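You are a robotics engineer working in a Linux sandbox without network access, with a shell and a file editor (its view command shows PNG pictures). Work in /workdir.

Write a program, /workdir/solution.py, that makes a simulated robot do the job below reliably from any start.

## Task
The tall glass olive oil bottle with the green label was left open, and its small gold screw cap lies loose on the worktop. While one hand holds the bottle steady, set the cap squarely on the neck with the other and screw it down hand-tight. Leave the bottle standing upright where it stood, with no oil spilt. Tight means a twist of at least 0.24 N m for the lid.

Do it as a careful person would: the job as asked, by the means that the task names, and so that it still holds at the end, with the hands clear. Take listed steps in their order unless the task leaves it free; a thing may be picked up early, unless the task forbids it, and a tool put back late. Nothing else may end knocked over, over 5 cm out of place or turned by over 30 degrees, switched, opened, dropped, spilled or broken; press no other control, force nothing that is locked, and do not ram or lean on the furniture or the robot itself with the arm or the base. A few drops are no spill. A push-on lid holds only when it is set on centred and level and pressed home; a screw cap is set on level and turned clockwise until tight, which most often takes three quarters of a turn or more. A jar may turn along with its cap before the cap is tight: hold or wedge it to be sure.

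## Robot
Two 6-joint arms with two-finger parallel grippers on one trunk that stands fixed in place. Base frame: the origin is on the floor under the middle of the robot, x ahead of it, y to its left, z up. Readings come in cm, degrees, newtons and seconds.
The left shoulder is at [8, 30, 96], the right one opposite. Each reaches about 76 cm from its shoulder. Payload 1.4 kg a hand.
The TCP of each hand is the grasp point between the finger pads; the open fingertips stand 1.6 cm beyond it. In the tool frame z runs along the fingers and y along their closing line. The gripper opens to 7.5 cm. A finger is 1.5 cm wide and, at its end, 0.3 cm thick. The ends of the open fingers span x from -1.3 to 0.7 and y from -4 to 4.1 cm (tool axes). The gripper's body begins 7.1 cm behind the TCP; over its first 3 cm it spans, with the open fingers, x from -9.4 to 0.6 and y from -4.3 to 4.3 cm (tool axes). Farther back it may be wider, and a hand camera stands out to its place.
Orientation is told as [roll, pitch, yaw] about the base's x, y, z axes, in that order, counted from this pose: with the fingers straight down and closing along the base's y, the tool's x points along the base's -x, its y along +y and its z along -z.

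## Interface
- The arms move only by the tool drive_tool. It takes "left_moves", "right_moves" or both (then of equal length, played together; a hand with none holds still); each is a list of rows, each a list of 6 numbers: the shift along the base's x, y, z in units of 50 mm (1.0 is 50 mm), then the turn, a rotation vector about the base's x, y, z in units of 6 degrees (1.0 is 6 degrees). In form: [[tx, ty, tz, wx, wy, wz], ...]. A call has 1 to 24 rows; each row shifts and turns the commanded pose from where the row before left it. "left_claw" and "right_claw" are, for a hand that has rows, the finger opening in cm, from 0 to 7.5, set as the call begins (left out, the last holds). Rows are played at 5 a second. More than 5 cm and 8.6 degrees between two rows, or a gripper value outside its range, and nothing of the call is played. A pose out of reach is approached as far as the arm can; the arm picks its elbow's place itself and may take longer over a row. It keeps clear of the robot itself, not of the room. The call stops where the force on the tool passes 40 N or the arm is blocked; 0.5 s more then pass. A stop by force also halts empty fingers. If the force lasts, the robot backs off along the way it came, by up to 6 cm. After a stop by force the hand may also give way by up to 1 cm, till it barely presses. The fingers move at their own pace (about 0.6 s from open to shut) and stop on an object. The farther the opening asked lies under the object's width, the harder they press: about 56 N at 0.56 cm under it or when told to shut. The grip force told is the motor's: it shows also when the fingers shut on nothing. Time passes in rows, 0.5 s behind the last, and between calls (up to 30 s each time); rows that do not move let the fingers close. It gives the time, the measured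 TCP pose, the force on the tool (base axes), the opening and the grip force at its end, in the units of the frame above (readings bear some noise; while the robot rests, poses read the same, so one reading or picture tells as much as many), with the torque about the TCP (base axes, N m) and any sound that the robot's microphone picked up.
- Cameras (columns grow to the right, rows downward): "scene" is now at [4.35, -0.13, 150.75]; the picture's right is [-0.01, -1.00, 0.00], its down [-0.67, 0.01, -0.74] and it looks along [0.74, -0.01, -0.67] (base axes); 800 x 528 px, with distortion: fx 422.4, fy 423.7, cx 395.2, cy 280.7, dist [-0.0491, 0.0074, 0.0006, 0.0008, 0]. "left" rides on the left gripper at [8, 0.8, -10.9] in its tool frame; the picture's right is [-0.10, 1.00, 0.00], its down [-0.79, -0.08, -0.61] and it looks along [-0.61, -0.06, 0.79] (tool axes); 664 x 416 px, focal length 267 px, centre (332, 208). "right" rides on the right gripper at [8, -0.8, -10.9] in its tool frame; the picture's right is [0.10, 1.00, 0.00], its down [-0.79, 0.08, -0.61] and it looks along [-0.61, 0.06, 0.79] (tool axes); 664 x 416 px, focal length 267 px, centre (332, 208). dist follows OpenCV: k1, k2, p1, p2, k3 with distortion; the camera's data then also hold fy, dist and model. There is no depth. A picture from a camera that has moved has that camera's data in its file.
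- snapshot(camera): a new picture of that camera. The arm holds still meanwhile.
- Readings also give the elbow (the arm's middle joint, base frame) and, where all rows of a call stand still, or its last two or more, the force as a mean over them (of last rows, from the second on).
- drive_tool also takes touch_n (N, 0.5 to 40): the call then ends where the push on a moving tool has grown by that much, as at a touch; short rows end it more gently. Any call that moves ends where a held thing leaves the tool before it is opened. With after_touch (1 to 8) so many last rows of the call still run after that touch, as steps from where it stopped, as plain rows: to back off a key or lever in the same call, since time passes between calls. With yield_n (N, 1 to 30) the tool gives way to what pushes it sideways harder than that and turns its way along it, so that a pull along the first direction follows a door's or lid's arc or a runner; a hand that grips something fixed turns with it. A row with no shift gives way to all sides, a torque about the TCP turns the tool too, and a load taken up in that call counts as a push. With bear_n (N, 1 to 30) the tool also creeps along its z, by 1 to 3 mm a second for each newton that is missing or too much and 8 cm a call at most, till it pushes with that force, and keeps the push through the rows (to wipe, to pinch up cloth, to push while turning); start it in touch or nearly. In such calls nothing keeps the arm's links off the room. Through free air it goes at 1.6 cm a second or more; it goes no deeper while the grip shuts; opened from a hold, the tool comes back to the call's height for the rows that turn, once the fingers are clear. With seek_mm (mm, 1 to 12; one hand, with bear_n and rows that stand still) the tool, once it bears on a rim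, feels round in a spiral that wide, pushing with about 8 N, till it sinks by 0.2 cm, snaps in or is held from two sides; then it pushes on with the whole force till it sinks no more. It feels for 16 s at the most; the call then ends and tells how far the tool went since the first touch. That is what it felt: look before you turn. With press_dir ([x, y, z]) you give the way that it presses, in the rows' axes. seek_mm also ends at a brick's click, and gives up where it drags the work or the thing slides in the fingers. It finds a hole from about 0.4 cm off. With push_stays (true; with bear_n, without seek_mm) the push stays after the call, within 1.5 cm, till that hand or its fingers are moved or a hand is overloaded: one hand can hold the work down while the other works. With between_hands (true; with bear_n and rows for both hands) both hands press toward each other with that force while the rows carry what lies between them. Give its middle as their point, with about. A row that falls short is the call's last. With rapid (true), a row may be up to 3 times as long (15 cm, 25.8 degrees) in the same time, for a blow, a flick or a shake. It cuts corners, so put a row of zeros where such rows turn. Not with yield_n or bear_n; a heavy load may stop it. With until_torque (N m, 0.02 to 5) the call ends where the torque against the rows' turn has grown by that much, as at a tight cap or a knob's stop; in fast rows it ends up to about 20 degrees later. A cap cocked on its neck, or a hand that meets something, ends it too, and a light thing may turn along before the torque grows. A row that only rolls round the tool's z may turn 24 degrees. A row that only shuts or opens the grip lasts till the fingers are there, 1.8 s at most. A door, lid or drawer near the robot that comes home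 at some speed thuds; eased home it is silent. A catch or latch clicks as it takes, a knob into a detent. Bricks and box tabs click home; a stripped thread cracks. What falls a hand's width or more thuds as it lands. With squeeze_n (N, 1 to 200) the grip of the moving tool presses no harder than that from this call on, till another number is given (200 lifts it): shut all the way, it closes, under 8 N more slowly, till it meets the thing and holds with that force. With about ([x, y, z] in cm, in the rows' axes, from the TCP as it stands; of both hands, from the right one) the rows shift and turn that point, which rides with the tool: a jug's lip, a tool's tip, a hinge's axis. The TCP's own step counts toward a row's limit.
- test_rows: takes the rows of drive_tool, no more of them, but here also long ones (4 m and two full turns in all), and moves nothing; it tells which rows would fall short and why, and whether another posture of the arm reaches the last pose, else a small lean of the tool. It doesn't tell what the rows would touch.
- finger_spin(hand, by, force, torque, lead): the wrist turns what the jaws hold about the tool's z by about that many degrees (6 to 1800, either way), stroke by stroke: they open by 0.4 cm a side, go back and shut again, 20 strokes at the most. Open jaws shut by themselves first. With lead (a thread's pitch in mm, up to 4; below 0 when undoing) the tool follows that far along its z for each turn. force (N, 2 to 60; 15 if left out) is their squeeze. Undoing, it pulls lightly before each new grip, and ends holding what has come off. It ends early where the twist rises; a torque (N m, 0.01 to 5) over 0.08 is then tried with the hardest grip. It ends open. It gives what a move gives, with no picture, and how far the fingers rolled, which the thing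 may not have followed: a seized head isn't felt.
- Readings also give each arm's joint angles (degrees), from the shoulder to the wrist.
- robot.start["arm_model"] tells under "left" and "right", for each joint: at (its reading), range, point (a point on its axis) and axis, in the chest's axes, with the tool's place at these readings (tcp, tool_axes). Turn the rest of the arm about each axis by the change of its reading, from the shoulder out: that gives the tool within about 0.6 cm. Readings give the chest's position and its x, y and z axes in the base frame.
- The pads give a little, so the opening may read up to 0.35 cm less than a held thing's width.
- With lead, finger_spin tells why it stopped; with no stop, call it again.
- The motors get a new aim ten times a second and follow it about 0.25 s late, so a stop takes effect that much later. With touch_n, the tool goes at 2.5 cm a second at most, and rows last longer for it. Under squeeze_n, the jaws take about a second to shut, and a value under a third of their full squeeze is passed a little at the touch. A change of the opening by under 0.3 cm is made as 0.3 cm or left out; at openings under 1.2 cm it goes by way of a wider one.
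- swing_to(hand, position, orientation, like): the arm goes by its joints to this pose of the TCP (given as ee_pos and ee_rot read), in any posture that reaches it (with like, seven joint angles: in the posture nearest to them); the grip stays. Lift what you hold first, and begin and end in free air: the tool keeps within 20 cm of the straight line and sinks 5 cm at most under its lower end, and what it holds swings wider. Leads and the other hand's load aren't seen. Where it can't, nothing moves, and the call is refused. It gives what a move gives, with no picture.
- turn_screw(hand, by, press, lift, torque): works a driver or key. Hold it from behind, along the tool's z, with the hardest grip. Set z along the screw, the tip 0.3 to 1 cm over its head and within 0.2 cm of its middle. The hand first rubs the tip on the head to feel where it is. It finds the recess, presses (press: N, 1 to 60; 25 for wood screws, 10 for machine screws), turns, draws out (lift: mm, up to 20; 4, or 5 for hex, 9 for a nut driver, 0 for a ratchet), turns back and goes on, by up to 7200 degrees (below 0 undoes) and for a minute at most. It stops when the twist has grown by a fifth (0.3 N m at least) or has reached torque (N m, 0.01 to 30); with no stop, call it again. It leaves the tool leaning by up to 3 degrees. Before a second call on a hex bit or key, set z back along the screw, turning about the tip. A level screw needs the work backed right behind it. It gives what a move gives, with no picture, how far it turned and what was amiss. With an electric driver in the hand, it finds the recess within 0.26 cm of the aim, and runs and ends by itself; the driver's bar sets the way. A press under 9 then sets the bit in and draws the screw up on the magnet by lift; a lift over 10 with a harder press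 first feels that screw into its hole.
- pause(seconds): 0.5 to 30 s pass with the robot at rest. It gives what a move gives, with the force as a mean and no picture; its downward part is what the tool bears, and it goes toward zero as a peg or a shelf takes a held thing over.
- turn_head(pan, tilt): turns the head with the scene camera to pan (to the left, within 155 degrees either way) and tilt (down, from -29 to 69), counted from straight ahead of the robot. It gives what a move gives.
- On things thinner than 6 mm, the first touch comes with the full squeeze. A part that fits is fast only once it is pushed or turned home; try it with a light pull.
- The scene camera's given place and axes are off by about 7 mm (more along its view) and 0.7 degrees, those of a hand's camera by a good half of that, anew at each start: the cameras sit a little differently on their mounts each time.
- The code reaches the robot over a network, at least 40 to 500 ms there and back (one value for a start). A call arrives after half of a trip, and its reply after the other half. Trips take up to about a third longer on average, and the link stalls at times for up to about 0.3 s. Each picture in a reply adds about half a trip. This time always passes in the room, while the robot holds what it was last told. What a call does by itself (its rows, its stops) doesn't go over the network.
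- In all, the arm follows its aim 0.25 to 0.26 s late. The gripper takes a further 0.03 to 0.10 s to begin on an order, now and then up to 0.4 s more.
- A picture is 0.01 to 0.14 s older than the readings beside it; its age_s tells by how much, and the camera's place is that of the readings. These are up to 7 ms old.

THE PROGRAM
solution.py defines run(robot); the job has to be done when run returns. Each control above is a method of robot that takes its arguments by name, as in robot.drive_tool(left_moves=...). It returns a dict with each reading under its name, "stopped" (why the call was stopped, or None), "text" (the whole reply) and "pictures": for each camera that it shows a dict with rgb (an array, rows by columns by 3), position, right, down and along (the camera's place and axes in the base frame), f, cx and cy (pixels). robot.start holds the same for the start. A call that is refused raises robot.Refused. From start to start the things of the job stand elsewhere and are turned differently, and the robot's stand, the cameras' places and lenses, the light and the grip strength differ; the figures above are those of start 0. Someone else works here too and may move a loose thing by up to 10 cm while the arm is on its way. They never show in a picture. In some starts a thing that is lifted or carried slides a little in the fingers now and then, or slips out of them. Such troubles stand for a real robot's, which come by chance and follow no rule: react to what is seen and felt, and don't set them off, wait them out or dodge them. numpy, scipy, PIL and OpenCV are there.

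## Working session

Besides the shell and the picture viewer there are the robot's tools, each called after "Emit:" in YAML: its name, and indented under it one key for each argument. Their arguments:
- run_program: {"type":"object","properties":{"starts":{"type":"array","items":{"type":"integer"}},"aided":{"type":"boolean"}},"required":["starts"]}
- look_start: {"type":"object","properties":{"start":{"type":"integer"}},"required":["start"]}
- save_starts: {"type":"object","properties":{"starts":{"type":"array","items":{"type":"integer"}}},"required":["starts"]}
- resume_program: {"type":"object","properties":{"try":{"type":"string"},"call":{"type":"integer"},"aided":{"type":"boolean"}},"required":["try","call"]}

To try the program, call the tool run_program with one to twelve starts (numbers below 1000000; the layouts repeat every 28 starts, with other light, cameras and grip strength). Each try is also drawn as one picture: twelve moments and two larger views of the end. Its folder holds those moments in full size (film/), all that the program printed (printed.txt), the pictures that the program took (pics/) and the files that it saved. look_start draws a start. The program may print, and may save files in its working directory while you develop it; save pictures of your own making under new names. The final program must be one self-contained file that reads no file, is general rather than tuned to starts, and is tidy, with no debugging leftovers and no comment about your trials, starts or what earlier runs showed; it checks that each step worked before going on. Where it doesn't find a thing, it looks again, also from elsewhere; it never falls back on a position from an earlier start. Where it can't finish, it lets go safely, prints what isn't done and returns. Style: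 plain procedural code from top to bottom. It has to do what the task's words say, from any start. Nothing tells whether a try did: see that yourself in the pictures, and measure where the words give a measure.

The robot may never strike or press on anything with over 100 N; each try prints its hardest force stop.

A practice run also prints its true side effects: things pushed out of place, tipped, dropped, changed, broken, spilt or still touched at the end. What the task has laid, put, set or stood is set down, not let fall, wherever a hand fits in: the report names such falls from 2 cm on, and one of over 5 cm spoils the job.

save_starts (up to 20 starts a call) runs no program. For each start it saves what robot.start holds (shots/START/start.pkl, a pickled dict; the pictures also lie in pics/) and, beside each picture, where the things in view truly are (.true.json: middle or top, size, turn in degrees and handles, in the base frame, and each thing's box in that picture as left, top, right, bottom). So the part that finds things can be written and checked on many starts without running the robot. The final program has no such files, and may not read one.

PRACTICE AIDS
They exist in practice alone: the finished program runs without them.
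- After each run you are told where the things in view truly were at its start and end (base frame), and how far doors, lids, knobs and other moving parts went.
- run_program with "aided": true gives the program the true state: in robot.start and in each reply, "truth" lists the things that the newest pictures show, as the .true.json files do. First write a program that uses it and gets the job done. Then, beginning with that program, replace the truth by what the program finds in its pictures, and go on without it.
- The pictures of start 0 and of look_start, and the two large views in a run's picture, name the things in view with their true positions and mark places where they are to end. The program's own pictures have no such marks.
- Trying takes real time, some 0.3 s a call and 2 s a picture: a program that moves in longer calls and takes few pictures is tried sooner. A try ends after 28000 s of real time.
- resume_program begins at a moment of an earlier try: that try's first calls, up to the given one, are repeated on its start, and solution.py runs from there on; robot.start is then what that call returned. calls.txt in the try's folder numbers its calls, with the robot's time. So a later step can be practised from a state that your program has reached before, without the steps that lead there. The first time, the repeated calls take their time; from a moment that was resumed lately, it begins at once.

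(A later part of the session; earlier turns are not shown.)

```bash
cd /workdir/dev; for f in hooks.py xlib.py e5.py x1.py x2.py ov.py ld.py lg.sh; do echo "=== $f"; cat $f; done
```

```text
=== hooks.py

# ---- DEV HOOKS
import pickle as _pk, time as _tm
np.set_printoptions(suppress=True, precision=2, linewidth=220)
LOG=[];TILES=[];OUT=open('log.txt','w');TRUTH={}
def say(*a): print(*a,file=OUT,flush=True)
def ang(R):
    z=R[:,2];yaw=yaw_of(z);tilt=-np.degrees(np.arcsin(z[2]));return np.array([yaw,tilt,turn_vector(hand_axes(yaw,tilt).T@R)[2]])
class Spy:
    def __init__(s,r): s.r=r;s.start=r.start;s.Refused=r.Refused;s.n=0;LOG.append(('start',{},r.start));s.truth(r.start)
    def truth(s,r):
        t=r.get('truth');t=t.get('things',t) if isinstance(t,dict) else t
        TRUTH.clear();TRUTH.update({x['name']:x for x in t or []})
    def __getattr__(s,k):
        def f(**kw):
            r=getattr(s.r,k)(**kw);s.n+=1;LOG.append((k,kw,r))
            s.truth(r)
            return r
        return f
def _wrap(name,after):
    f=globals()[name]
    def g(*a,**k):
        r=f(*a,**k);after(r,*a,**k);return r
    globals()[name]=g
def _drive(r,job,side,aims,**o):
    p,R=tool_pose(job,side);y=job['reply']
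    say(f"#{job['robot'].n} t{y['time']} {side[0]} n{len(aims)} p",p,'a',ang(R).round(1),'lag',job[side]['aim']-job[side]['motors'],'F',np.round(y[side+'_ft_force']),'T',np.array(y[side+'_wrist_torque']),'w',y[side+'_grip_width'],o or '',r or '',*[f'{k}: {y[k]}' for k in y if not k.startswith(('left_','right_','chest','head','time','text','stopped','pictures','truth','left j','right j','stops so'))],tru() if job.get('capper') else '')
def tru(): return ' '.join(f"{k[:3]}{v['centre']} y{v['yaw']:.0f} t{v['tilt']}" for k,v in TRUTH.items() if k in('lid','olive oil bottle'))
def _look(r,job,name):
    say(f"#{job['robot'].n} look",name,r.get('levelled'),tru())
    LOG.append(('state',dict(name=name,joints=r.get('joints')),job['state'].copy()))
def _trace(t,job,view,colour,outline,place,*a,**k):
    im=overlay(job,view,colour,outline,t);cv2.putText(im,f"{job['robot'].n} {view['name'][0]}",(3,14),0,0.5,(255,0,255));TILES.append(im);say('   trace',colour,round(t['share'],2),t['place'])
def _learn(r,job,view,outline,t,place_in): say('   learn',r,'->',place_in(job['state']))
_wrap('drive',_drive);_wrap('look',_look);_wrap('trace',_trace);_wrap('learn',_learn)
_wrap('settle',lambda r,job,side,pose,*a,**k:say('   settled',round(r,2),tool_pose(job,side)[0]-pose[0],turn_vector(tool_pose(job,side)[1]@pose[1].T)))
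_wrap('sight_edge',lambda r,*a:say('   edge',r));_wrap('sight_fingers',lambda r,job,v:say('   fingers',job['calibrated'],known(job,v['name']+' camera shift')))
for _n in ('plan_capper','plan_fetch','plan_grip','plan_hold'): _wrap(_n,lambda r,*a,_n=_n,**k:r and say('  ',_n,a[1:2],(r[0],ang(r[1])) if _n=='plan_hold' else r[:2] if _n=='plan_fetch' else r))
_run=run
def run(robot):
    try: _run(Spy(robot))
    finally:
        _pk.dump(LOG,open('log.pkl','wb'))
        for i in range(0,len(TILES),48): sheet(TILES[i:i+48],f'traces{i//48}.png')
=== xlib.py
def sight_held_cap(job,side,view): return True
def save(job,name):
    _pk.dump({k:v for k,v in job.items() if k!='robot'},open(name+'.pkl','wb'));say('saved',name,'at call',job['robot'].n)
def resume(robot,path):
    job=_pk.load(open('/workdir/runs/'+path+'.pkl','rb'));job['robot']=robot;return job
def rel():
    b=np.array(TRUTH['olive oil bottle']['centre'])+14.4*UP;return np.array(TRUTH['lid']['centre'])-b
def capmid(job,side): return held_cap_place(job,side,job['state'])[:3]
=== e5.py
def run(robot):
    job=new_job(robot)
    for side in OTHER: take_in(job,side,robot.start['pictures'][side])
    find_things(job)
    for side in OTHER: go(job,side,park_pose(side))
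    for side in OTHER:
        survey(job,side);travel(job,side,park_pose(side))
    side=pick_up_cap(job);say('capper',side,known(job,'held cap'));job['capper']=side
    lift_cap(job,side);look(job,side)
    hold_bottle(job,OTHER[side]);look(job,side)
    M=mouth_place(job['state']);lo,hi=stroke_range(job,side,known(job,'held cap')[3]);say('range',lo,hi)
    for yaw,up in ((lo+12,3),(hi-12,3),((lo+hi)/2,3),((lo+hi)/2,2.2)):
        P=cap_pose(job,M+up*UP,yaw);go(job,side,P,1.5);settle(job,side,P);look(job,side)
        if TRUTH: say('   est rel',capmid(job,side)-mouth_place(job['state']),'true rel',rel())
    save(job,'hover')
=== x1.py
def run(robot):
    job=resume(robot,'010_start2/hover');side=job['capper'];look(job,side)
    M=capmid(job,side)-rel();yaw=0
    go(job,side,cap_pose(job,M+2*UP,yaw),1)
    for up in (1.2,0.4,-0.4,-1.2,-2.0):
        follow(job,side,line(tool_pose(job,side),cap_pose(job,M+up*UP,yaw),0.2));say('  up',up)
    look(job,side);save(job,'on')
    for k in range(12):
        c=capmid(job,side);c[:2]=M[:2];c[2]-=0.2
        for y in (-25,-50):
            follow(job,side,line(tool_pose(job,side),cap_pose(job,c,y),1.5))
            if abs(job['reply'][side+'_wrist_torque'][2])>0.3: break
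        else:
            grip(job,side,4.5);c[2]+=0.2
            go(job,side,cap_pose(job,c,yaw),2.5);grip(job,side,0,25);save(job,f'stroke{k}');continue
        break
    look(job,side)
    grip(job,side,7.5);back_off(job,side);look(job,side);back_off(job,OTHER[side],10)
=== x2.py
def run(robot):
    job=resume(robot,'011_start2/stroke4');side=job['capper'];look(job,side);look(job,OTHER[side])
    c=capmid(job,side);c[2]-=0.1
    for sq,ys in ((25,range(-5,-51,-5)),(56,range(-5,-51,-5))):
        for y in ys:
            P=cap_pose(job,c,y);arm=job[side];g=solve(job,side,P)[0];a=g+np.sign(g-arm['joints'])*FRICTION*[1,0,0,0,1,0]
            drive(job,side,[arm['aim']+(a-arm['aim'])*k/3 for k in (1,2,3,3,3,3)]);say('   J5 lag',(arm['aim']-arm['motors']),'holder',job['reply'][OTHER[side]+'_wrist_torque'],ang(tool_pose(job,OTHER[side])[1]))
        grip(job,side,4.5);go(job,side,cap_pose(job,c,0),2.5);grip(job,side,0,56)
    grip(job,side,7.5);back_off(job,side);look(job,side);back_off(job,OTHER[side],10)
=== ov.py
def overlay(job,view,colour,outline,t,size=240,feat=False):
    cam=camera_pose(job,view);px,n=outline_pixels(view,cam,outline,t['place'])
    c=(px.min(0)+px.max(0))/2;h=max(np.ptp(px,axis=0).max()*0.75,14);s=size/2/h
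    M=np.array([[s,0,size/2-s*c[0]],[0,s,size/2-s*c[1]]])
    src=view['rgb']
    if feat:
        f=view[colour];w=cv2.warpAffine(f,M,(size,size),borderMode=cv2.BORDER_REPLICATE);lo,hi=np.percentile(w,[2,98]);src=np.dstack([np.clip((f-lo)/(hi-lo+1e-6)*255,0,255).astype(np.uint8)]*3)
    im=cv2.warpAffine(src,M,(size,size),flags=cv2.INTER_CUBIC)
    for p,e,g in zip(px,t['edges'],t['good']):
        cv2.circle(im,tuple(np.clip(M@np.r_[p,1],-999,999).astype(int).tolist()),1,(0,255,255),-1)
        cv2.circle(im,tuple(np.clip(M@np.r_[e,1],-999,999).astype(int).tolist()),1,(0,0,255) if g else (255,0,0),-1)
    cv2.putText(im,f"{t['share']:.2f}",(3,size-5),0,0.45,(255,0,255))
    return im
def sheet(tiles,path,cols=8):
    if not tiles: return
    tiles=tiles+[tiles[0]*0]*(-len(tiles)%cols)
    cv2.imwrite(path,np.vstack([np.hstack(tiles[k:k+cols]) for k in range(0,len(tiles),cols)])[:,:,::-1])
=== ld.py
exec(open('t1.py').read().split("if __name__")[0]);exec(open('src/c_motion.py').read());exec(open('ov.py').read())
def tr(r):
    t=r.get('truth');t=t.get('things',t) if isinstance(t,dict) else t
    return {x['name']:x for x in t or []}
def load(run):
    L=pickle.load(open(f'../runs/{run}/log.pkl','rb'));r=Fake();r.start=L[0][2];return new_job(r),[e for e in L[1:] if e[0]!='state']
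=== lg.sh
#!/bin/bash
# lg.sh run [sed range]
sed -n "${2:-1,\$}p" /workdir/runs/$1/log.txt | sed -E "s/(left|right) joints allow a turn about the tool's z of: \[[^]]*\]//; s/np.float64//g; s/ +/ /g; s/\[ /[/g; s/lag \[[^]]*\] //" | cut -c1-${3:-200}
```

```bash
cd /workdir/dev; cat t1.py; ls ../runs; ./lg.sh 010_start2 '' 190 | tail -75
```

```text
import pickle,sys,json,time
src=open('src/a_model.py').read()+open('src/b_vision.py').read()
exec(src)
np.set_printoptions(suppress=True,precision=2,linewidth=200)
class Fake: pass
last={}
_trace=trace
def trace(*a,**k):
    t=_trace(*a,**k);last['t']=t;return t
def truth_of(i):
    T=json.load(open(f'../shots/{i}/pics/000_scene.true.json'));T=T.get('things',T) if isinstance(T,dict) else T
    return {x['name']:x for x in T}
if __name__=='__main__':
  for i in range(40):
    r=Fake();r.start=pickle.load(open(f'../shots/{i}/start.pkl','rb'));job=new_job(r);t=time.time()
    v=take_in(job,'scene',r.start['pictures']['scene']);T=truth_of(i);b=np.array(T['olive oil bottle']['centre'])
    ok=sight_bottle(job,v,[62,0],30);s1=last['t']['share'];ok2=sight_cap(job,v,known(job,'bottle')[:2],24);s2=last['t']['share']
    e=sight_edge(job,v) if ok2 else None
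    print(i,v.get('levelled'),known(job,'room yaw'),ok,round(s1,2),known(job,'bottle')-[b[0],b[1],0],ok2,round(s2,2),known(job,'cap')-b[:2]-[3,-14],known(job,'worktop'),e and round(e-known(job,'cap')[0],2),round(time.time()-t,1))
003_start0
004_start9
005_start0
005_start11
005_start17
005_start2
006_start1
006_start17
006_start2
007_start1
007_start17
007_start2
008_start16
008_start17
008_start2
009_start2
010_start16
010_start17
010_start2
011_start2
012_start2
#14 t23.2 r n2 p [58.83 -4.54 95.34] a [25.6 45. 0.1] F [-7. -3. -1.] T [0.03 0. 0.01] w 7.49 
#15 t25.0 r n6 p [60.19 -4.01 93.02] a [25.5 44.9 0.1] F [-7. -2. -1.] T [-0.07 0.05 -0.05] w 7.49 
 settled 0.15 [-0.03 -0.01 0.14] [0.09 -0.07 -0.06]
#16 t29.0 r n6 p [60.47 -3.94 92.93] a [25.5 44.5 -0.1] F [-4. -3. 0.] T [0.05 -0.08 -0.01] w 3.2 {'right_claw': 0.0, 'squeeze_n': 25} 
#17 t30.4 r n4 p [60.44 -3.99 93.76] a [25.5 44.9 -0.1] F [-4. -2. -2.] T [0.04 -0.04 -0.02] w 3.2 
#18 t32.2 r n6 p [54.31 -2.94 93.92] a [29.5 45.1 0.2] F [-2. -1. -0.] T [0.01 -0.06 -0.04] w 3.2 
#19 t33.6 r n4 p [54.5 -3.22 92.93] a [28.7 44.9 -0.1] F [1. 0. 1.] T [-0.08 0.09 0.01] w 3.2 
 settled 0.05 [0.02 -0.05 0.01] [-0.01 -0.1 -0.2 ]
#20 t35.4 r n3 p [54.52 -3.24 92.92] a [28.7 44.9 -0. ] F [-3. -0. 0.] T [0.02 -0.04 0.03] w 7.49 {'right_claw': 7.5} 
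#21 t37.0 r n5 p [51.87 -4.83 97.4 ] a [28.6 45.6 -0. ] F [7. 4. 1.] T [-0.01 0.01 -0.01] w 7.49 
#22 t40.2 r n13 p [35.94 -28.1 105.01] a [9.6 60. -0.3] F [-1. 1. -3.] T [-0.03 -0.06 -0.08] w 7.49 
 plan_capper () ('left', 3)
 plan_grip ('left',) ((-24.3740693596976), 3, 0.0)
#23 t43.7 l n14 p [48.14 -0.33 98.97] a [-24.3 30.1 -0.1] F [-4. 3. -0.] T [-0.03 0.08 -0.02] w 7.49 
#24 look left True oli[57.0, 10.0, 105.4] y-90 t0 lid[54.2, -3.3, 92.0] y-87 t0
 trace gold 1.0 [54.55 -3.5 91.99]
 learn True -> [54.47 -3.44 92.05]
#25 t45.5 l n4 p [52.15 -2.44 95.17] a [-24.5 30.1 -0.1] F [-6. 3. -0.] T [0.02 0.05 0.01] w 7.49 
#26 look left None oli[57.0, 10.0, 105.4] y-90 t0 lid[54.2, -3.3, 92.0] y-87 t0
 trace gold 0.92 [54.43 -3.35 92.05]
 learn True -> [54.4 -3.41 92.06]
#27 t48.7 l n11 p [52.54 -2.45 93.32] a [-24.1 3.3 0.1] F [1. 0. 2.] T [0.02 0.06 -0.04] w 7.49 
#28 t50.3 l n5 p [54.42 -3.38 92.41] a [-24.2 3.1 0. ] F [-3. 2. 2.] T [-0.05 -0.05 0.02] w 7.49 
 settled 0.06 [0.01 0.03 0.05] [0.06 0.03 0.16]
#29 t54.2 l n6 p [54.49 -3.39 92.31] a [-24.5 3.1 0. ] F [-2. 2. 2.] T [0.01 0.01 0.06] w 3.12 {'left_claw': 0.0, 'squeeze_n': 25} 
capper left [0.25 -0. -0.06 3.11]
#30 t55.6 l n4 p [54.51 -3.3 94.12] a [-24.5 3.3 0.1] F [-1. 0. -4.] T [-0.03 -0.08 0.01] w 3.12 oli[57.0, 10.0, 105.4] y-90 t0 lid[54.2, -3.1, 93.7] y-87 t1
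#31 t58.9 l n13 p [54.47 -3.31 121.97] a [-24.6 2.9 -0.1] F [-4. 4. -4.] T [-0.04 -0.04 -0.02] w 3.12 oli[57.0, 10.0, 105.4] y-90 t0 lid[53.8, -3.2, 121.7] y-87 t1
#32 t60.5 l n5 p [53.28 4.28 124.04] a [-21. 3. 0.1] F [4. -2. 3.] T [-0.04 -0.06 0.06] w 3.12 oli[57.0, 10.0, 105.4] y-90 t0 lid[52.6, 4.3, 123.8] y-84 t1
#33 look left True oli[57.0, 10.0, 105.4] y-90 t0 lid[52.6, 4.3, 123.8] y-84 t1
 plan_hold ('right',) (array([57.04, 10.06, 94.06]), array([-0.32, 0. , 0. ]))
#34 t64.8 r n17 p [42.96 10.12 99.08] a [-0.1 0.2 -0.2] F [-4. -7. 2.] T [-0.06 0.06 0.09] w 7.49 oli[57.0, 10.0, 105.4] y-90 t0 lid[52.6, 4.4, 123.7] y-84 t1
#35 look right True oli[57.0, 10.0, 105.4] y-90 t0 lid[52.6, 4.4, 123.7] y-84 t1
 trace green 0.85 [57.32 10.19 101.43 -0.66]
 learn True -> [57.47 10.08 101.13 -0.17]
 plan_hold ('right',) (array([56.97, 10.08, 94.13]), array([-0.17, 0. , 0. ]))
#36 t66.7 r n4 p [48.96 9.96 99.22] a [-0.4 -0. -0.3] F [-5. -7. 1.] T [0.07 -0.02 -0.03] w 7.49 oli[57.0, 10.0, 105.4] y-90 t0 lid[52.6, 4.4, 123.7] y-84 t1
#37 look right True oli[57.0, 10.0, 105.4] y-90 t0 lid[52.6, 4.4, 123.7] y-84 t1
 trace green 0.77 [57.12 10.21 100.89 0.46]
 learn True -> [57.46 10.13 101.13 0.22]
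 plan_hold ('right',) (array([56.96, 10.13, 94.13]), array([0.22, 0. , 0. ]))
#38 t68.7 r n5 p [51.48 10.02 94.15] a [-0.1 -0.1 -0. ] F [-3. -3. 3.] T [-0.08 0.05 -0.06] w 7.49 oli[57.0, 10.0, 105.4] y-90 t0 lid[52.6, 4.4, 123.7] y-84 t1
 settled 0.09 [0.02 -0.09 0.03] [-0.04 -0.14 -0.33]
#39 t70.7 r n7 p [57. 10.04 94.23] a [0. -0.2 0.1] F [-8. -8. 2.] T [0.07 -0.04 -0.02] w 7.49 oli[57.0, 10.0, 105.4] y-90 t0 lid[52.6, 4.4, 123.7] y-84 t1
 settled 0.15 [0.04 -0.09 0.1 ] [0.08 -0.25 -0.17]
#40 t72.9 r n6 p [57. 10.07 94.03] a [0.3 0.3 -0.2] F [-4. -4. 2.] T [0.03 0.04 0.07] w 6.16 {'right_claw': 0.0, 'squeeze_n': 45} oli[57.0, 10.0, 105.4] y-90 t0 lid[52.6, 4.4, 123.7] y-84 t1
#41 look left True oli[57.0, 10.0, 105.4] y-90 t0 lid[52.6, 4.4, 123.7] y-84 t1
range -51.109834245279885 8.890165754720119
#42 t75.4 l n8 p [57.57 10.12 122.94] a [-38.8 3.4 0.1] F [-5. 0. -3.] T [-0.04 -0.05 0.04] w 3.12 oli[57.0, 10.0, 105.4] y-90 t0 lid[57.0, 10.3, 122.7] y-101 t1
#43 t76.6 l n3 p [57.61 10.09 123.36] a [-39.6 2.7 0. ] F [-2. 0. -0.] T [0.01 0.02 0.05] w 3.12 oli[57.0, 10.0, 105.4] y-90 t0 lid[57.0, 10.3, 123.1] y-102 t1
#44 t77.8 l n3 p [57.49 10.11 123.12] a [-40. 3.3 -0.4] F [-2. -0. -1.] T [0. -0.03 0.03] w 3.12 oli[57.0, 10.0, 105.4] y-90 t0 lid[56.9, 10.3, 122.9] y-103 t0
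 settled 0.07 [-0.03 0.03 -0.06] [-0.17 0.43 -0.88]
#45 look left True oli[57.0, 10.0, 105.4] y-90 t0 lid[56.9, 10.3, 122.9] y-103 t0
 est rel [0.04 0.02 2.92] true rel [-0.1 0.3 3.1]
#46 t81.4 l n14 p [57.58 10.09 122.68] a [-3.3 3.7 0.4] F [-4. 2. -2.] T [0.05 0.03 -0.02] w 3.12 oli[57.0, 10.0, 105.4] y-90 t0 lid[57.0, 10.1, 122.5] y-66 t1
#47 t82.6 l n3 p [57.59 10.16 123.41] a [-2. 2.5 0.3] F [-2. 2. -3.] T [-0.02 0.06 -0.04] w 3.12 oli[57.0, 10.0, 105.4] y-90 t0 lid[57.0, 10.1, 123.2] y-65 t1
#48 t83.8 l n3 p [57.53 10.17 123.12] a [-2. 3.3 0.4] F [-2. -0. -0.] T [-0.01 -0.01 0.03] w 3.12 oli[57.0, 10.0, 105.4] y-90 t0 lid[56.9, 10.1, 122.9] y-65 t1
 settled 0.07 [-0. 0.05 -0.05] [0.36 0.14 1.14]
#49 look left True oli[57.0, 10.0, 105.4] y-90 t0 lid[56.9, 10.1, 122.9] y-65 t1
 est rel [0.04 0.04 2.97] true rel [-0.1 0.1 3.1]
#50 t86.3 l n8 p [57.62 10.18 122.93] a [-20.9 3.2 0.1] F [4. -2. 3.] T [0.03 0.01 0.02] w 3.12 oli[57.0, 10.0, 105.4] y-90 t0 lid[57.0, 10.2, 122.6] y-83 t1
#51 t87.5 l n3 p [57.48 10.13 122.86] a [-21.1 3.6 -0.1] F [-0. -0. -2.] T [-0.01 -0.04 0.01] w 3.12 oli[57.0, 10.0, 105.4] y-90 t0 lid[56.9, 10.2, 122.5] y-84 t1
#52 t88.7 l n3 p [57.54 10.06 123.6 ] a [-21.3 2.3 0.1] F [1. 0. -1.] T [0.03 0.04 0.04] w 3.12 oli[57.0, 10.0, 105.4] y-90 t0 lid[57.0, 10.2, 123.2] y-84 t1
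#53 t89.9 l n3 p [57.4 10.14 123.29] a [-20.9 3.3 0. ] F [2. 0. -0.] T [-0.01 0. -0.02] w 3.12 oli[57.0, 10.0, 105.4] y-90 t0 lid[56.8, 10.2, 122.9] y-83 t1
#54 t91.1 l n3 p [57.47 10.11 123.16] a [-20.9 3.2 0. ] F [4. -2. 3.] T [0.04 0.1 0.02] w 3.12 oli[57.0, 10.0, 105.4] y-90 t0 lid[56.9, 10.2, 122.8] y-84 t0
 settled 0.06 [-0.06 0.01 -0.02] [0.04 0.04 0.2 ]
#55 look left True oli[57.0, 10.0, 105.4] y-90 t0 lid[56.9, 10.2, 122.8] y-84 t0
 est rel [-0.02 -0. 2.94] true rel [-0.1 0.2 3. ]
#56 t92.3 l n2 p [57.53 10.19 122.11] a [-21.2 3.3 0.1] F [3. -2. 3.] T [0.01 0.07 0.02] w 3.12 oli[57.0, 10.0, 105.4] y-90 t0 lid[57.0, 10.2, 121.8] y-84 t1
#57 t93.5 l n3 p [57.56 10.19 122.22] a [-21. 3.1 -0. ] F [1. 0. -0.] T [0.03 0.03 -0.06] w 3.12 oli[57.0, 10.0, 105.4] y-90 t0 lid[57.0, 10.3, 121.9] y-84 t0
#58 t94.7 l n3 p [57.52 10.03 122.3 ] a [-21.4 2.9 -0. ] F [-0. -1. -0.] T [0.01 0.08 0.01] w 3.12 oli[57.0, 10.0, 105.4] y-90 t0 lid[56.9, 10.0, 122.0] y-84 t0
 settled 0.1 [-0. -0.07 -0.07] [-0.1 -0.2 -0.32]
#59 look left True oli[57.0, 10.0, 105.4] y-90 t0 lid[56.9, 10.0, 122.0] y-84 t0
 est rel [0.04 -0.09 2.1 ] true rel [-0.1 0. 2.2]
saved hover at call 59
```

```bash
cd /workdir/dev; ls ../runs/010_start2/pics ../runs/010_start16/pics ../runs/010_start17/pics; ./lg.sh 011_start2 '' 230 | head -60
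```

```text
../runs/010_start16/pics:
000_left.json
000_left.png
000_right.json
000_right.png
000_scene.json
000_scene.png
001_scene.json
001_scene.png
006_left.json
006_left.png
010_right.json
010_right.png
014_right.json
014_right.png
017_right.json
017_right.png
037_right.json
037_right.png
040_right.json
040_right.png
050_right.json
050_right.png
052_left.json
052_left.png
055_left.json
055_left.png
068_right.json
068_right.png
078_right.json
078_right.png
081_right.json
081_right.png
091_right.json
091_right.png
100_right.json
100_right.png

../runs/010_start17/pics:
000_left.json
000_left.png
000_right.json
000_right.png
000_scene.json
000_scene.png
001_scene.json
001_scene.png
006_left.json
006_left.png
010_right.json
010_right.png
014_right.json
014_right.png
017_right.json
017_right.png
029_right.json
029_right.png
032_right.json
032_right.png
045_right.json
045_right.png
047_left.json
047_left.png
050_left.json
050_left.png
056_right.json
056_right.png
059_right.json
059_right.png
061_right.json
061_right.png
066_right.json
066_right.png
076_right.json
076_right.png

../runs/010_start2/pics:
000_left.json
000_left.png
000_right.json
000_right.png
000_scene.json
000_scene.png
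001_scene.json
001_scene.png
006_left.json
006_left.png
010_right.json
010_right.png
014_right.json
014_right.png
016_right.json
016_right.png
030_left.json
030_left.png
032_left.json
032_left.png
041_left.json
041_left.png
044_right.json
044_right.png
046_right.json
046_right.png
051_left.json
051_left.png
056_left.json
056_left.png
061_left.json
061_left.png
068_left.json
068_left.png
073_left.json
073_left.png
#1 look left True oli[57.0, 10.0, 105.4] y-90 t0 lid[56.9, 10.0, 122.0] y-84 t0
#2 t98.1 l n12 p [57.74 10.09 121.95] a [0. 3.6 0.1] F [-2. 2. -1.] T [0.01 0.02 -0.06] w 3.12 oli[57.0, 10.0, 105.4] y-90 t0 lid[57.2, 10.0, 121.8] y-63 t1
#3 t99.7 l n5 p [57.74 10.09 121.09] a [0. 3.4 0.3] F [4. -2. 3.] T [-0.03 0.06 -0.05] w 3.12 oli[57.0, 10.0, 105.4] y-90 t0 lid[57.2, 10.0, 120.8] y-63 t1
 up 1.2
#4 t101.3 l n5 p [57.67 10.1 121.04] a [-0. 2.5 -0.4] F [2. -1. 1.] T [0.01 0.04 -0.03] w 3.12 oli[57.0, 10.0, 105.4] y-90 t0 lid[57.1, 10.0, 120.8] y-63 t1
 up 0.4
#5 t103.5 l n8 p [57.67 10.08 121.06] a [-0.1 0.9 -1.3] F [4. -2. 4.] T [0.07 0.13 0.01] w 3.12 oli[57.0, 10.0, 105.4] y-90 t0 lid[57.1, 10.0, 120.9] y-63 t3
 up -0.4
#6 t106.5 l n12 p [57.9 10.01 121.05] a [0.3 -1.1 -2.1] F [0. 0. 3.] T [0.01 0.09 0.05] w 3.12 oli[57.1, 10.0, 105.4] y-90 t0 lid[57.3, 9.9, 120.9] y-62 t5
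 up -1.2
#7 t110.4 l n16 p [57.9 9.9 121.04] a [0. -2.2 -2.9] F [-0. 0. 3.] T [0. 0.02 0.01] w 3.12 oli[57.1, 10.0, 105.4] y-90 t0 lid[57.4, 9.9, 121.0] y-63 t6
 up -2.0
#8 look left True oli[57.1, 10.0, 105.4] y-90 t0 lid[57.4, 9.9, 121.0] y-63 t6
saved on at call 8
#9 t113.2 l n10 p [57.65 10.06 120.87] a [-25. 3.5 -0.1] F [-4. 0. -2.] T [-0.07 -0.04 0.04] w 3.12 oli[57.1, 10.0, 105.4] y-90 t0 lid[57.1, 10.1, 120.6] y-88 t1
#10 t115.8 l n10 p [57.61 9.91 120.7 ] a [-50.4 3.5 -0.3] F [-3. 0. -1.] T [0. 0. 0.08] w 3.12 oli[57.1, 10.0, 105.4] y-90 t0 lid[57.0, 10.2, 120.4] y-113 t1
#11 t117.2 l n3 p [57.6 9.92 120.7 ] a [-50.4 3.5 -0.3] F [-4. -1. -1.] T [-0.01 -0.01 0.04] w 4.52 {'left_claw': 4.5} oli[57.1, 10.0, 105.4] y-90 t0 lid[57.1, 10.1, 119.5] y-113 t0
#12 t120.3 l n12 p [57.69 10.04 120.98] a [0.1 3.5 0.1] F [-2. 1. -1.] T [-0.01 0.01 -0.02] w 4.52 oli[57.1, 10.0, 105.4] y-90 t0 lid[57.1, 10.0, 119.5] y-113 t0
#13 t122.8 l n6 p [57.68 10.04 120.99] a [0.2 3.5 0.1] F [-2. 2. -0.] T [-0.04 0. -0.08] w 3.08 {'left_claw': 0, 'squeeze_n': 25} oli[57.1, 10.0, 105.4] y-90 t0 lid[57.1, 10.0, 119.5] y-113 t0
saved stroke0 at call 13
#14 t125.5 l n10 p [57.67 9.98 120.99] a [-24.9 2.6 -0.1] F [2. -1. 1.] T [-0.01 0. 0.12] w 3.08 oli[57.0, 10.0, 105.4] y-90 t0 lid[57.0, 10.1, 119.4] y-138 t0
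#15 t128.1 l n10 p [57.6 9.86 120.89] a [-50.1 3. 0. ] F [-2. -1. -0.] T [-0.07 0.03 0.08] w 3.08 oli[57.0, 10.1, 105.4] y-90 t0 lid[57.0, 10.1, 119.4] y-163 t0
#16 t129.5 l n3 p [57.68 9.99 120.78] a [-49.9 3.1 -0.1] F [-6. -1. -2.] T [-0.03 -0.08 0.06] w 4.49 {'left_claw': 4.5} oli[57.0, 10.1, 105.4] y-90 t0 lid[57.0, 10.1, 119.4] y-163 t0
#17 t132.3 l n11 p [57.7 10.05 120.81] a [0.1 3.3 0.2] F [-3. 3. -4.] T [0.01 -0.07 -0.05] w 4.49 oli[57.0, 10.0, 105.4] y-90 t0 lid[57.0, 10.0, 119.4] y-163 t0
#18 t134.9 l n6 p [57.7 10.05 120.87] a [0.2 3.5 0.2] F [-1. 0. -0.] T [0.01 0.05 -0.08] w 3.04 {'left_claw': 0, 'squeeze_n': 25} oli[57.1, 10.0, 105.4] y-90 t0 lid[57.0, 10.0, 119.4] y-163 t0
saved stroke1 at call 18
#19 t137.6 l n10 p [57.67 9.99 120.9 ] a [-24.8 2.5 0.1] F [2. -2. 2.] T [0. 0.1 0.06] w 3.04 oli[57.0, 10.1, 105.4] y-90 t0 lid[57.0, 10.1, 119.4] y172 t0
#20 t140.2 l n10 p [57.63 9.84 120.78] a [-50.1 2.8 0.3] F [-2. -0. 0.] T [0.02 0.08 0.1 ] w 3.08 oli[57.0, 10.1, 105.4] y-90 t0 lid[57.0, 10.2, 119.4] y147 t0
#21 t141.6 l n3 p [57.68 10.05 120.78] a [-50. 2.8 0.3] F [-4. -0. -1.] T [-0.02 0. 0.03] w 4.49 {'left_claw': 4.5} oli[57.0, 10.1, 105.4] y-90 t0 lid[57.0, 10.1, 119.3] y147 t0
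#22 t144.4 l n11 p [57.65 9.99 120.7 ] a [-0. 3.4 0.3] F [-4. 1. -3.] T [0.02 -0.05 -0.04] w 4.49 oli[57.0, 10.1, 105.4] y-90 t0 lid[57.0, 10.1, 119.3] y147 t0
#23 t147.0 l n6 p [57.66 10.02 120.8 ] a [0.1 3.3 0. ] F [-1. 2. 1.] T [0.03 0.1 -0.09] w 3.08 {'left_claw': 0, 'squeeze_n': 25} oli[57.1, 10.0, 105.4] y-90 t0 lid[57.0, 10.0, 119.3] y147 t0
saved stroke2 at call 23
#24 t149.6 l n10 p [57.66 9.98 120.82] a [-25.1 2.5 -0.1] F [1. -2. 1.] T [-0.07 -0.04 0.1 ] w 3.08 oli[57.1, 10.1, 105.4] y-90 t0 lid[57.0, 10.1, 119.3] y122 t0
#25 t152.2 l n10 p [57.62 9.83 120.72] a [-50.1 2.8 0. ] F [-5. -1. 1.] T [-0.16 -0.07 0.11] w 3.08 oli[57.1, 10.1, 105.4] y-90 t0 lid[57.0, 10.1, 119.3] y97 t0
#26 t154.0 l n3 p [57.6 9.82 120.75] a [-50.1 2.8 -0.1] F [2. -1. 0.] T [-0.02 0.02 0. ] w 4.49 {'left_claw': 4.5} oli[57.1, 10.1, 105.4] y-90 t0 lid[57.0, 10.1, 119.3] y97 t0
#27 t157.1 l n12 p [57.67 10.05 120.65] a [-0. 3.3 0.3] F [-3. 3. -3.] T [0.03 -0.03 -0.07] w 4.49 oli[57.1, 10.1, 105.4] y-90 t0 lid[57.0, 10.1, 119.3] y97 t0
#28 t160.3 l n6 p [57.72 10.07 120.68] a [0.2 3.5 0.1] F [-1. 2. 1.] T [0. 0.03 -0.05] w 3.04 {'left_claw': 0, 'squeeze_n': 25} oli[57.1, 10.0, 105.4] y-90 t0 lid[57.0, 10.0, 119.3] y97 t0
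saved stroke3 at call 28
#29 t163.0 l n10 p [57.73 10.01 120.69] a [-25. 2.6 -0.1] F [2. -2. 1.] T [-0.05 0.03 0.12] w 3.04 oli[57.1, 10.1, 105.4] y-90 t0 lid[57.0, 10.1, 119.3] y71 t0
#30 t165.6 l n10 p [57.61 9.81 120.58] a [-50.2 2.9 0. ] F [-5. -0. -0.] T [-0.08 -0.07 0.09] w 3.04 oli[57.0, 10.1, 105.4] y-90 t0 lid[57.0, 10.2, 119.2] y46 t0
#31 t167.8 l n3 p [57.62 9.83 120.66] a [-50. 2.7 0.1] F [0. -0. 0.] T [-0.05 -0.04 0.01] w 4.45 {'left_claw': 4.5} oli[57.0, 10.1, 105.4] y-90 t0 lid[57.0, 10.1, 119.2] y46 t0
#32 t170.8 l n12 p [57.68 10.06 120.5 ] a [-0. 3.5 0.2] F [-4. 3. -3.] T [0. -0.05 -0.03] w 4.45 oli[57.0, 10.1, 105.4] y-90 t0 lid[57.0, 10.1, 119.2] y46 t0
#33 t173.4 l n6 p [57.68 10.06 120.54] a [0.1 3.4 0.3] F [-1. 2. 0.] T [0.01 0.05 -0.1 ] w 3.08 {'left_claw': 0, 'squeeze_n': 25} oli[57.0, 10.0, 105.4] y-90 t0 lid[57.0, 10.0, 119.2] y46 t0
saved stroke4 at call 33
#34 t176.0 l n10 p [57.68 9.98 120.56] a [-24.9 2.5 0.2] F [1. -1. -0.] T [-0.05 -0.06 0.06] w 3.08 oli[57.0, 10.1, 105.4] y-90 t0 lid[57.0, 10.1, 119.2] y21 t0
#35 t178.6 l n10 p [57.66 9.87 120.46] a [-50. 3.1 0.1] F [-2. -1. 0.] T [-0.11 -0.1 0.23] w 3.08 oli[57.1, 10.1, 105.4] y-90 t0 lid[57.0, 10.2, 119.2] y-4 t0
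#36 t180.2 l n3 p [57.67 9.88 120.48] a [-49.9 3. 0. ] F [0. 0. 1.] T [-0.01 0.01 0. ] w 4.49 {'left_claw': 4.5} oli[57.1, 10.1, 105.4] y-90 t0 lid[57.1, 10.1, 119.2] y-4 t0
#37 t183.0 l n11 p [57.64 10.08 120.4 ] a [0.1 3.5 0.2] F [-2. 2. -1.] T [0.04 0.09 -0.07] w 4.49 oli[57.1, 10.1, 105.4] y-90 t0 lid[57.1, 10.1, 119.2] y-4 t0
#38 t185.6 l n6 p [57.63 10.09 120.41] a [0.2 3.5 0.2] F [-2. 2. 0.] T [-0.08 -0.07 -0.05] w 3.08 {'left_claw': 0, 'squeeze_n': 25} oli[57.1, 10.0, 105.4] y-90 t0 lid[57.1, 10.0, 119.2] y-4 t0
saved stroke5 at call 38
#39 t188.2 l n10 p [57.76 10.1 120.43] a [-23.7 2.5 -0.4] F [2. -3. 1.] T [-0.05 0.07 0.47] w 3.08 oli[57.1, 10.2, 105.4] y-90 t0 lid[57.0, 10.3, 119.2] y-22 t0
#40 look left True oli[57.1, 10.2, 105.4] y-90 t0 lid[57.0, 10.3, 119.2] y-22 t0
#41 t190.1 l n3 p [57.78 10.2 120.38] a [-24.7 2.5 -0.4] F [1. -1. -0.] T [-0.08 0. 0.04] w 7.49 {'left_claw': 7.5} oli[57.1, 10.1, 105.4] y-90 t0 lid[57.1, 10.1, 119.2] y-22 t0
#42 t191.3 l n3 p [57.78 10.2 120.38] a [-24.7 2.5 -0.4] F [0. -1. -0.] T [-0.04 0.04 0.06] w 7.49 {'left_claw': 7.5} oli[57.1, 10.1, 105.4] y-90 t0 lid[57.1, 10.1, 119.2] y-22 t0
#43 t192.9 l n5 p [52.27 12.86 120.59] a [-24.5 2.9 -0.4] F [4. -2. 3.] T [-0.05 0.01 0.06] w 7.49 oli[57.1, 10.1, 105.4] y-90 t0 lid[57.1, 10.1, 119.2] y-22 t0
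#44 look left True oli[57.1, 10.1, 105.4] y-90 t0 lid[57.1, 10.1, 119.2] y-22 t0
#45 t194.4 r n3 p [57.1 10.13 93.95] a [0.2 0.2 -0.3] F [-1. -0. -0.] T [-0.01 -0.02 -0.05] w 7.45 {'right_claw': 7.5} oli[57.1, 10.1, 105.4] y-90 t0 lid[57.1, 10.1, 119.2] y-22 t0
#46 t196.6 r n8 p [47.04 10.09 93.65] a [0.4 0.6 -0.4] F [1. 4. -3.] T [-0.05 0.05 0.05] w 7.45 oli[57.1, 10.1, 105.4] y-90 t0 lid[57.1, 10.1, 119.2] y-22 t0
```

```bash
cd /workdir/dev; cat > m1.py <<'EOF'
import cv2,numpy as np
ims=[]
for run,names in (('010_start2',['041_left','051_left','056_left','061_left','073_left']),('010_start17',['045_right','056_right','059_right','061_right','076_right']),('010_start16',['050_right','068_right','078_right','081_right','100_right'])):
    row=[]
    for n in names:
        im=cv2.imread(f'../runs/{run}/pics/{n}.png')
        c=im[110:280,247:417]
        row.append(cv2.resize(c,None,fx=2.2,fy=2.2,interpolation=cv2.INTER_CUBIC))
    ims.append(np.hstack(row))
cv2.imwrite('/tmp/m.png',np.vstack(ims))
EOF
python3 m1.py
```

```text
(no output)
```

View /tmp/m.png

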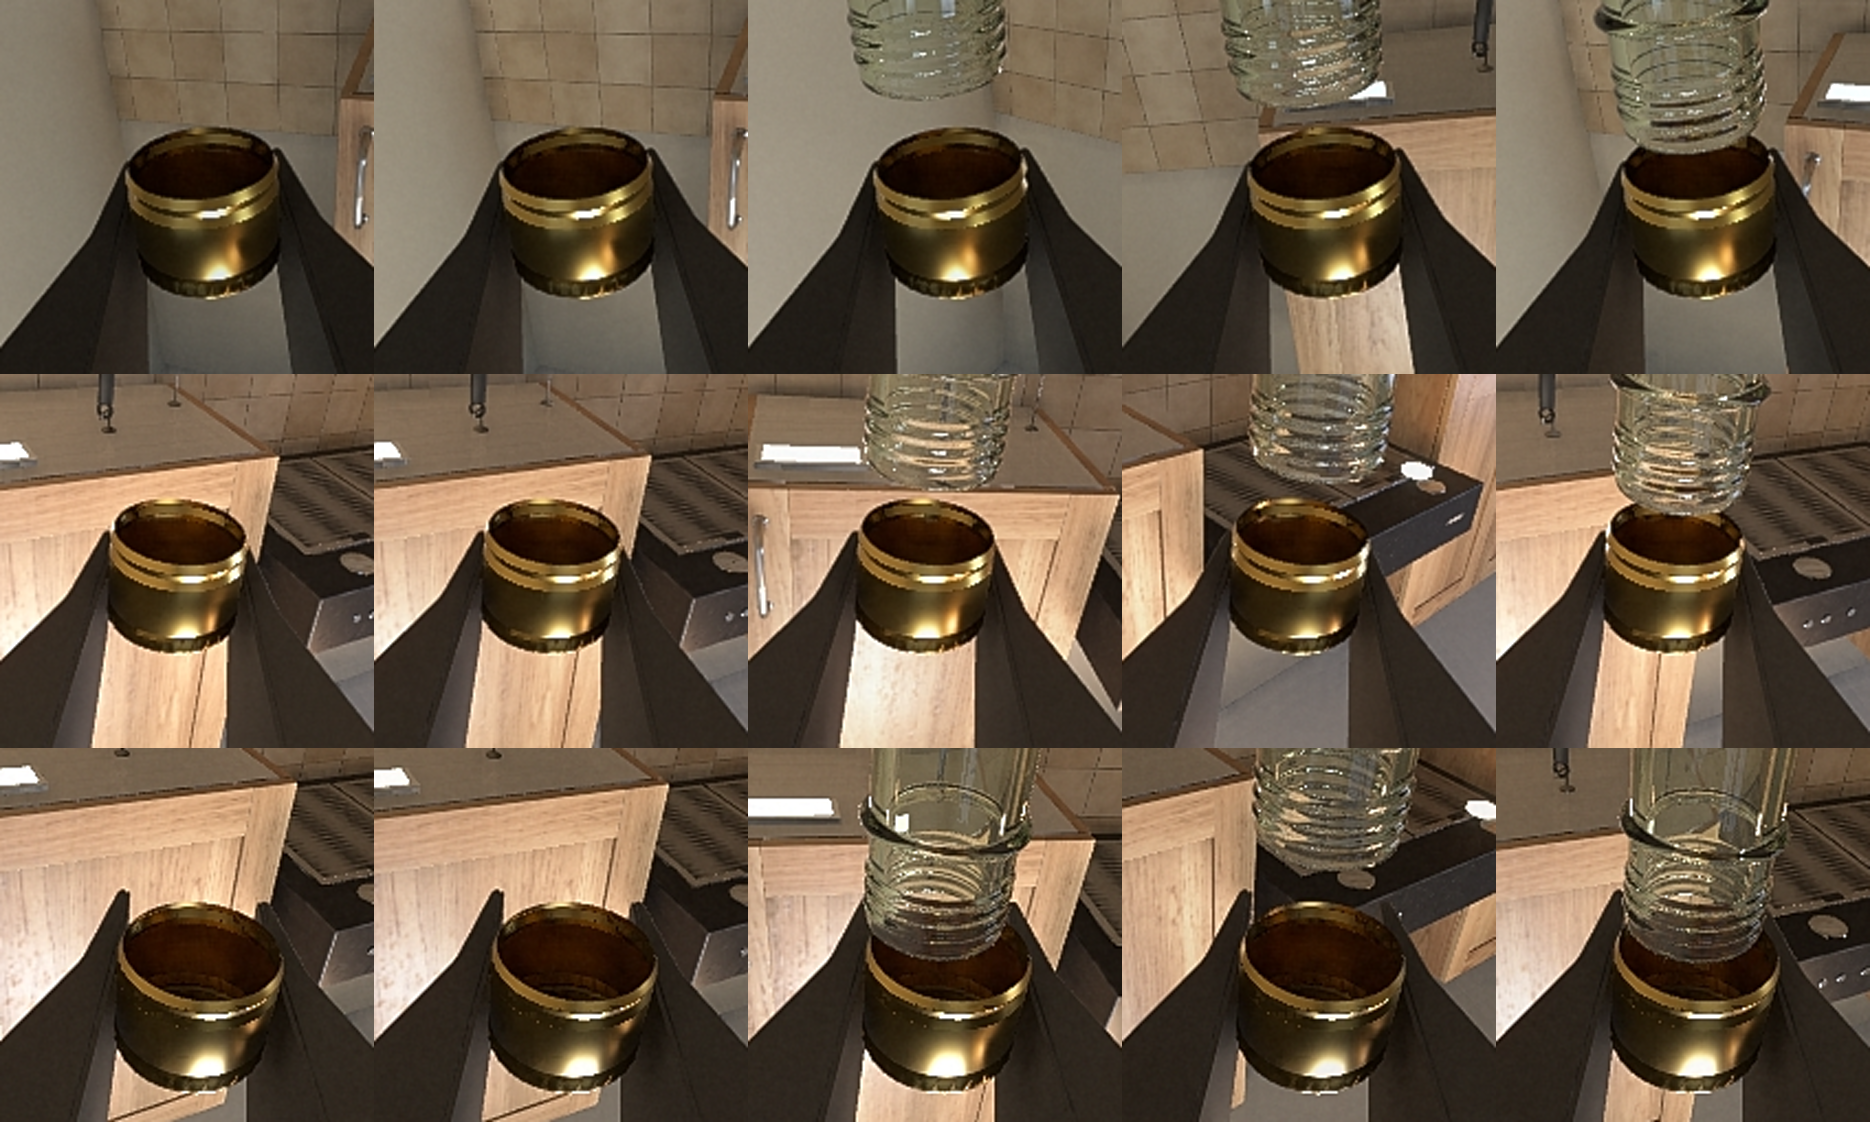

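View /workdir/runs/010_start2/pics/068_left.png

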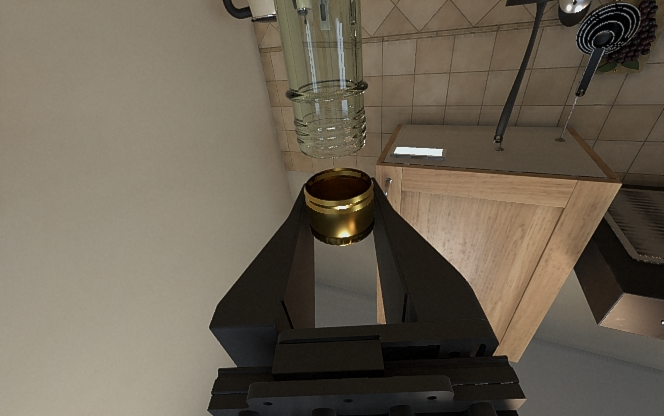

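```bash
cd /workdir/dev; cat > m2.py <<'EOF'
import cv2,numpy as np
ims=[]
for run,names in (('010_start2',['061_left','073_left']),('010_start17',['056_right','059_right']),('010_start16',['078_right','081_right'])):
  for n in names:
    im=cv2.imread(f'../runs/{run}/pics/{n}.png')[:,:,::-1]
    r,g,b=np.moveaxis(np.log(cv2.GaussianBlur(im.astype(np.float32),(0,0),0.7)+8),-1,0)
    fs=[((g-(r+b)/2),-0.08,0.15),(g-b - 2*np.maximum(r-g-0.45,0)-2*np.maximum(g-r,0),0,1.0),((r+g)/2-b,0,1.0),(-b,-5.5,-2.2)]
    col=[im]+[np.dstack([np.clip((f-lo)/(hi-lo)*255,0,255).astype(np.uint8)]*3) for f,lo,hi in fs]
    ims.append(np.vstack([cv2.resize(c[0:270,232:432],None,fx=1.3,fy=1.3,interpolation=cv2.INTER_CUBIC) for c in col[:4]]))
cv2.imwrite('/tmp/m.png',np.hstack(ims)[:,:,::-1])
EOF
python3 m2.py
```

```text
(no output)
```

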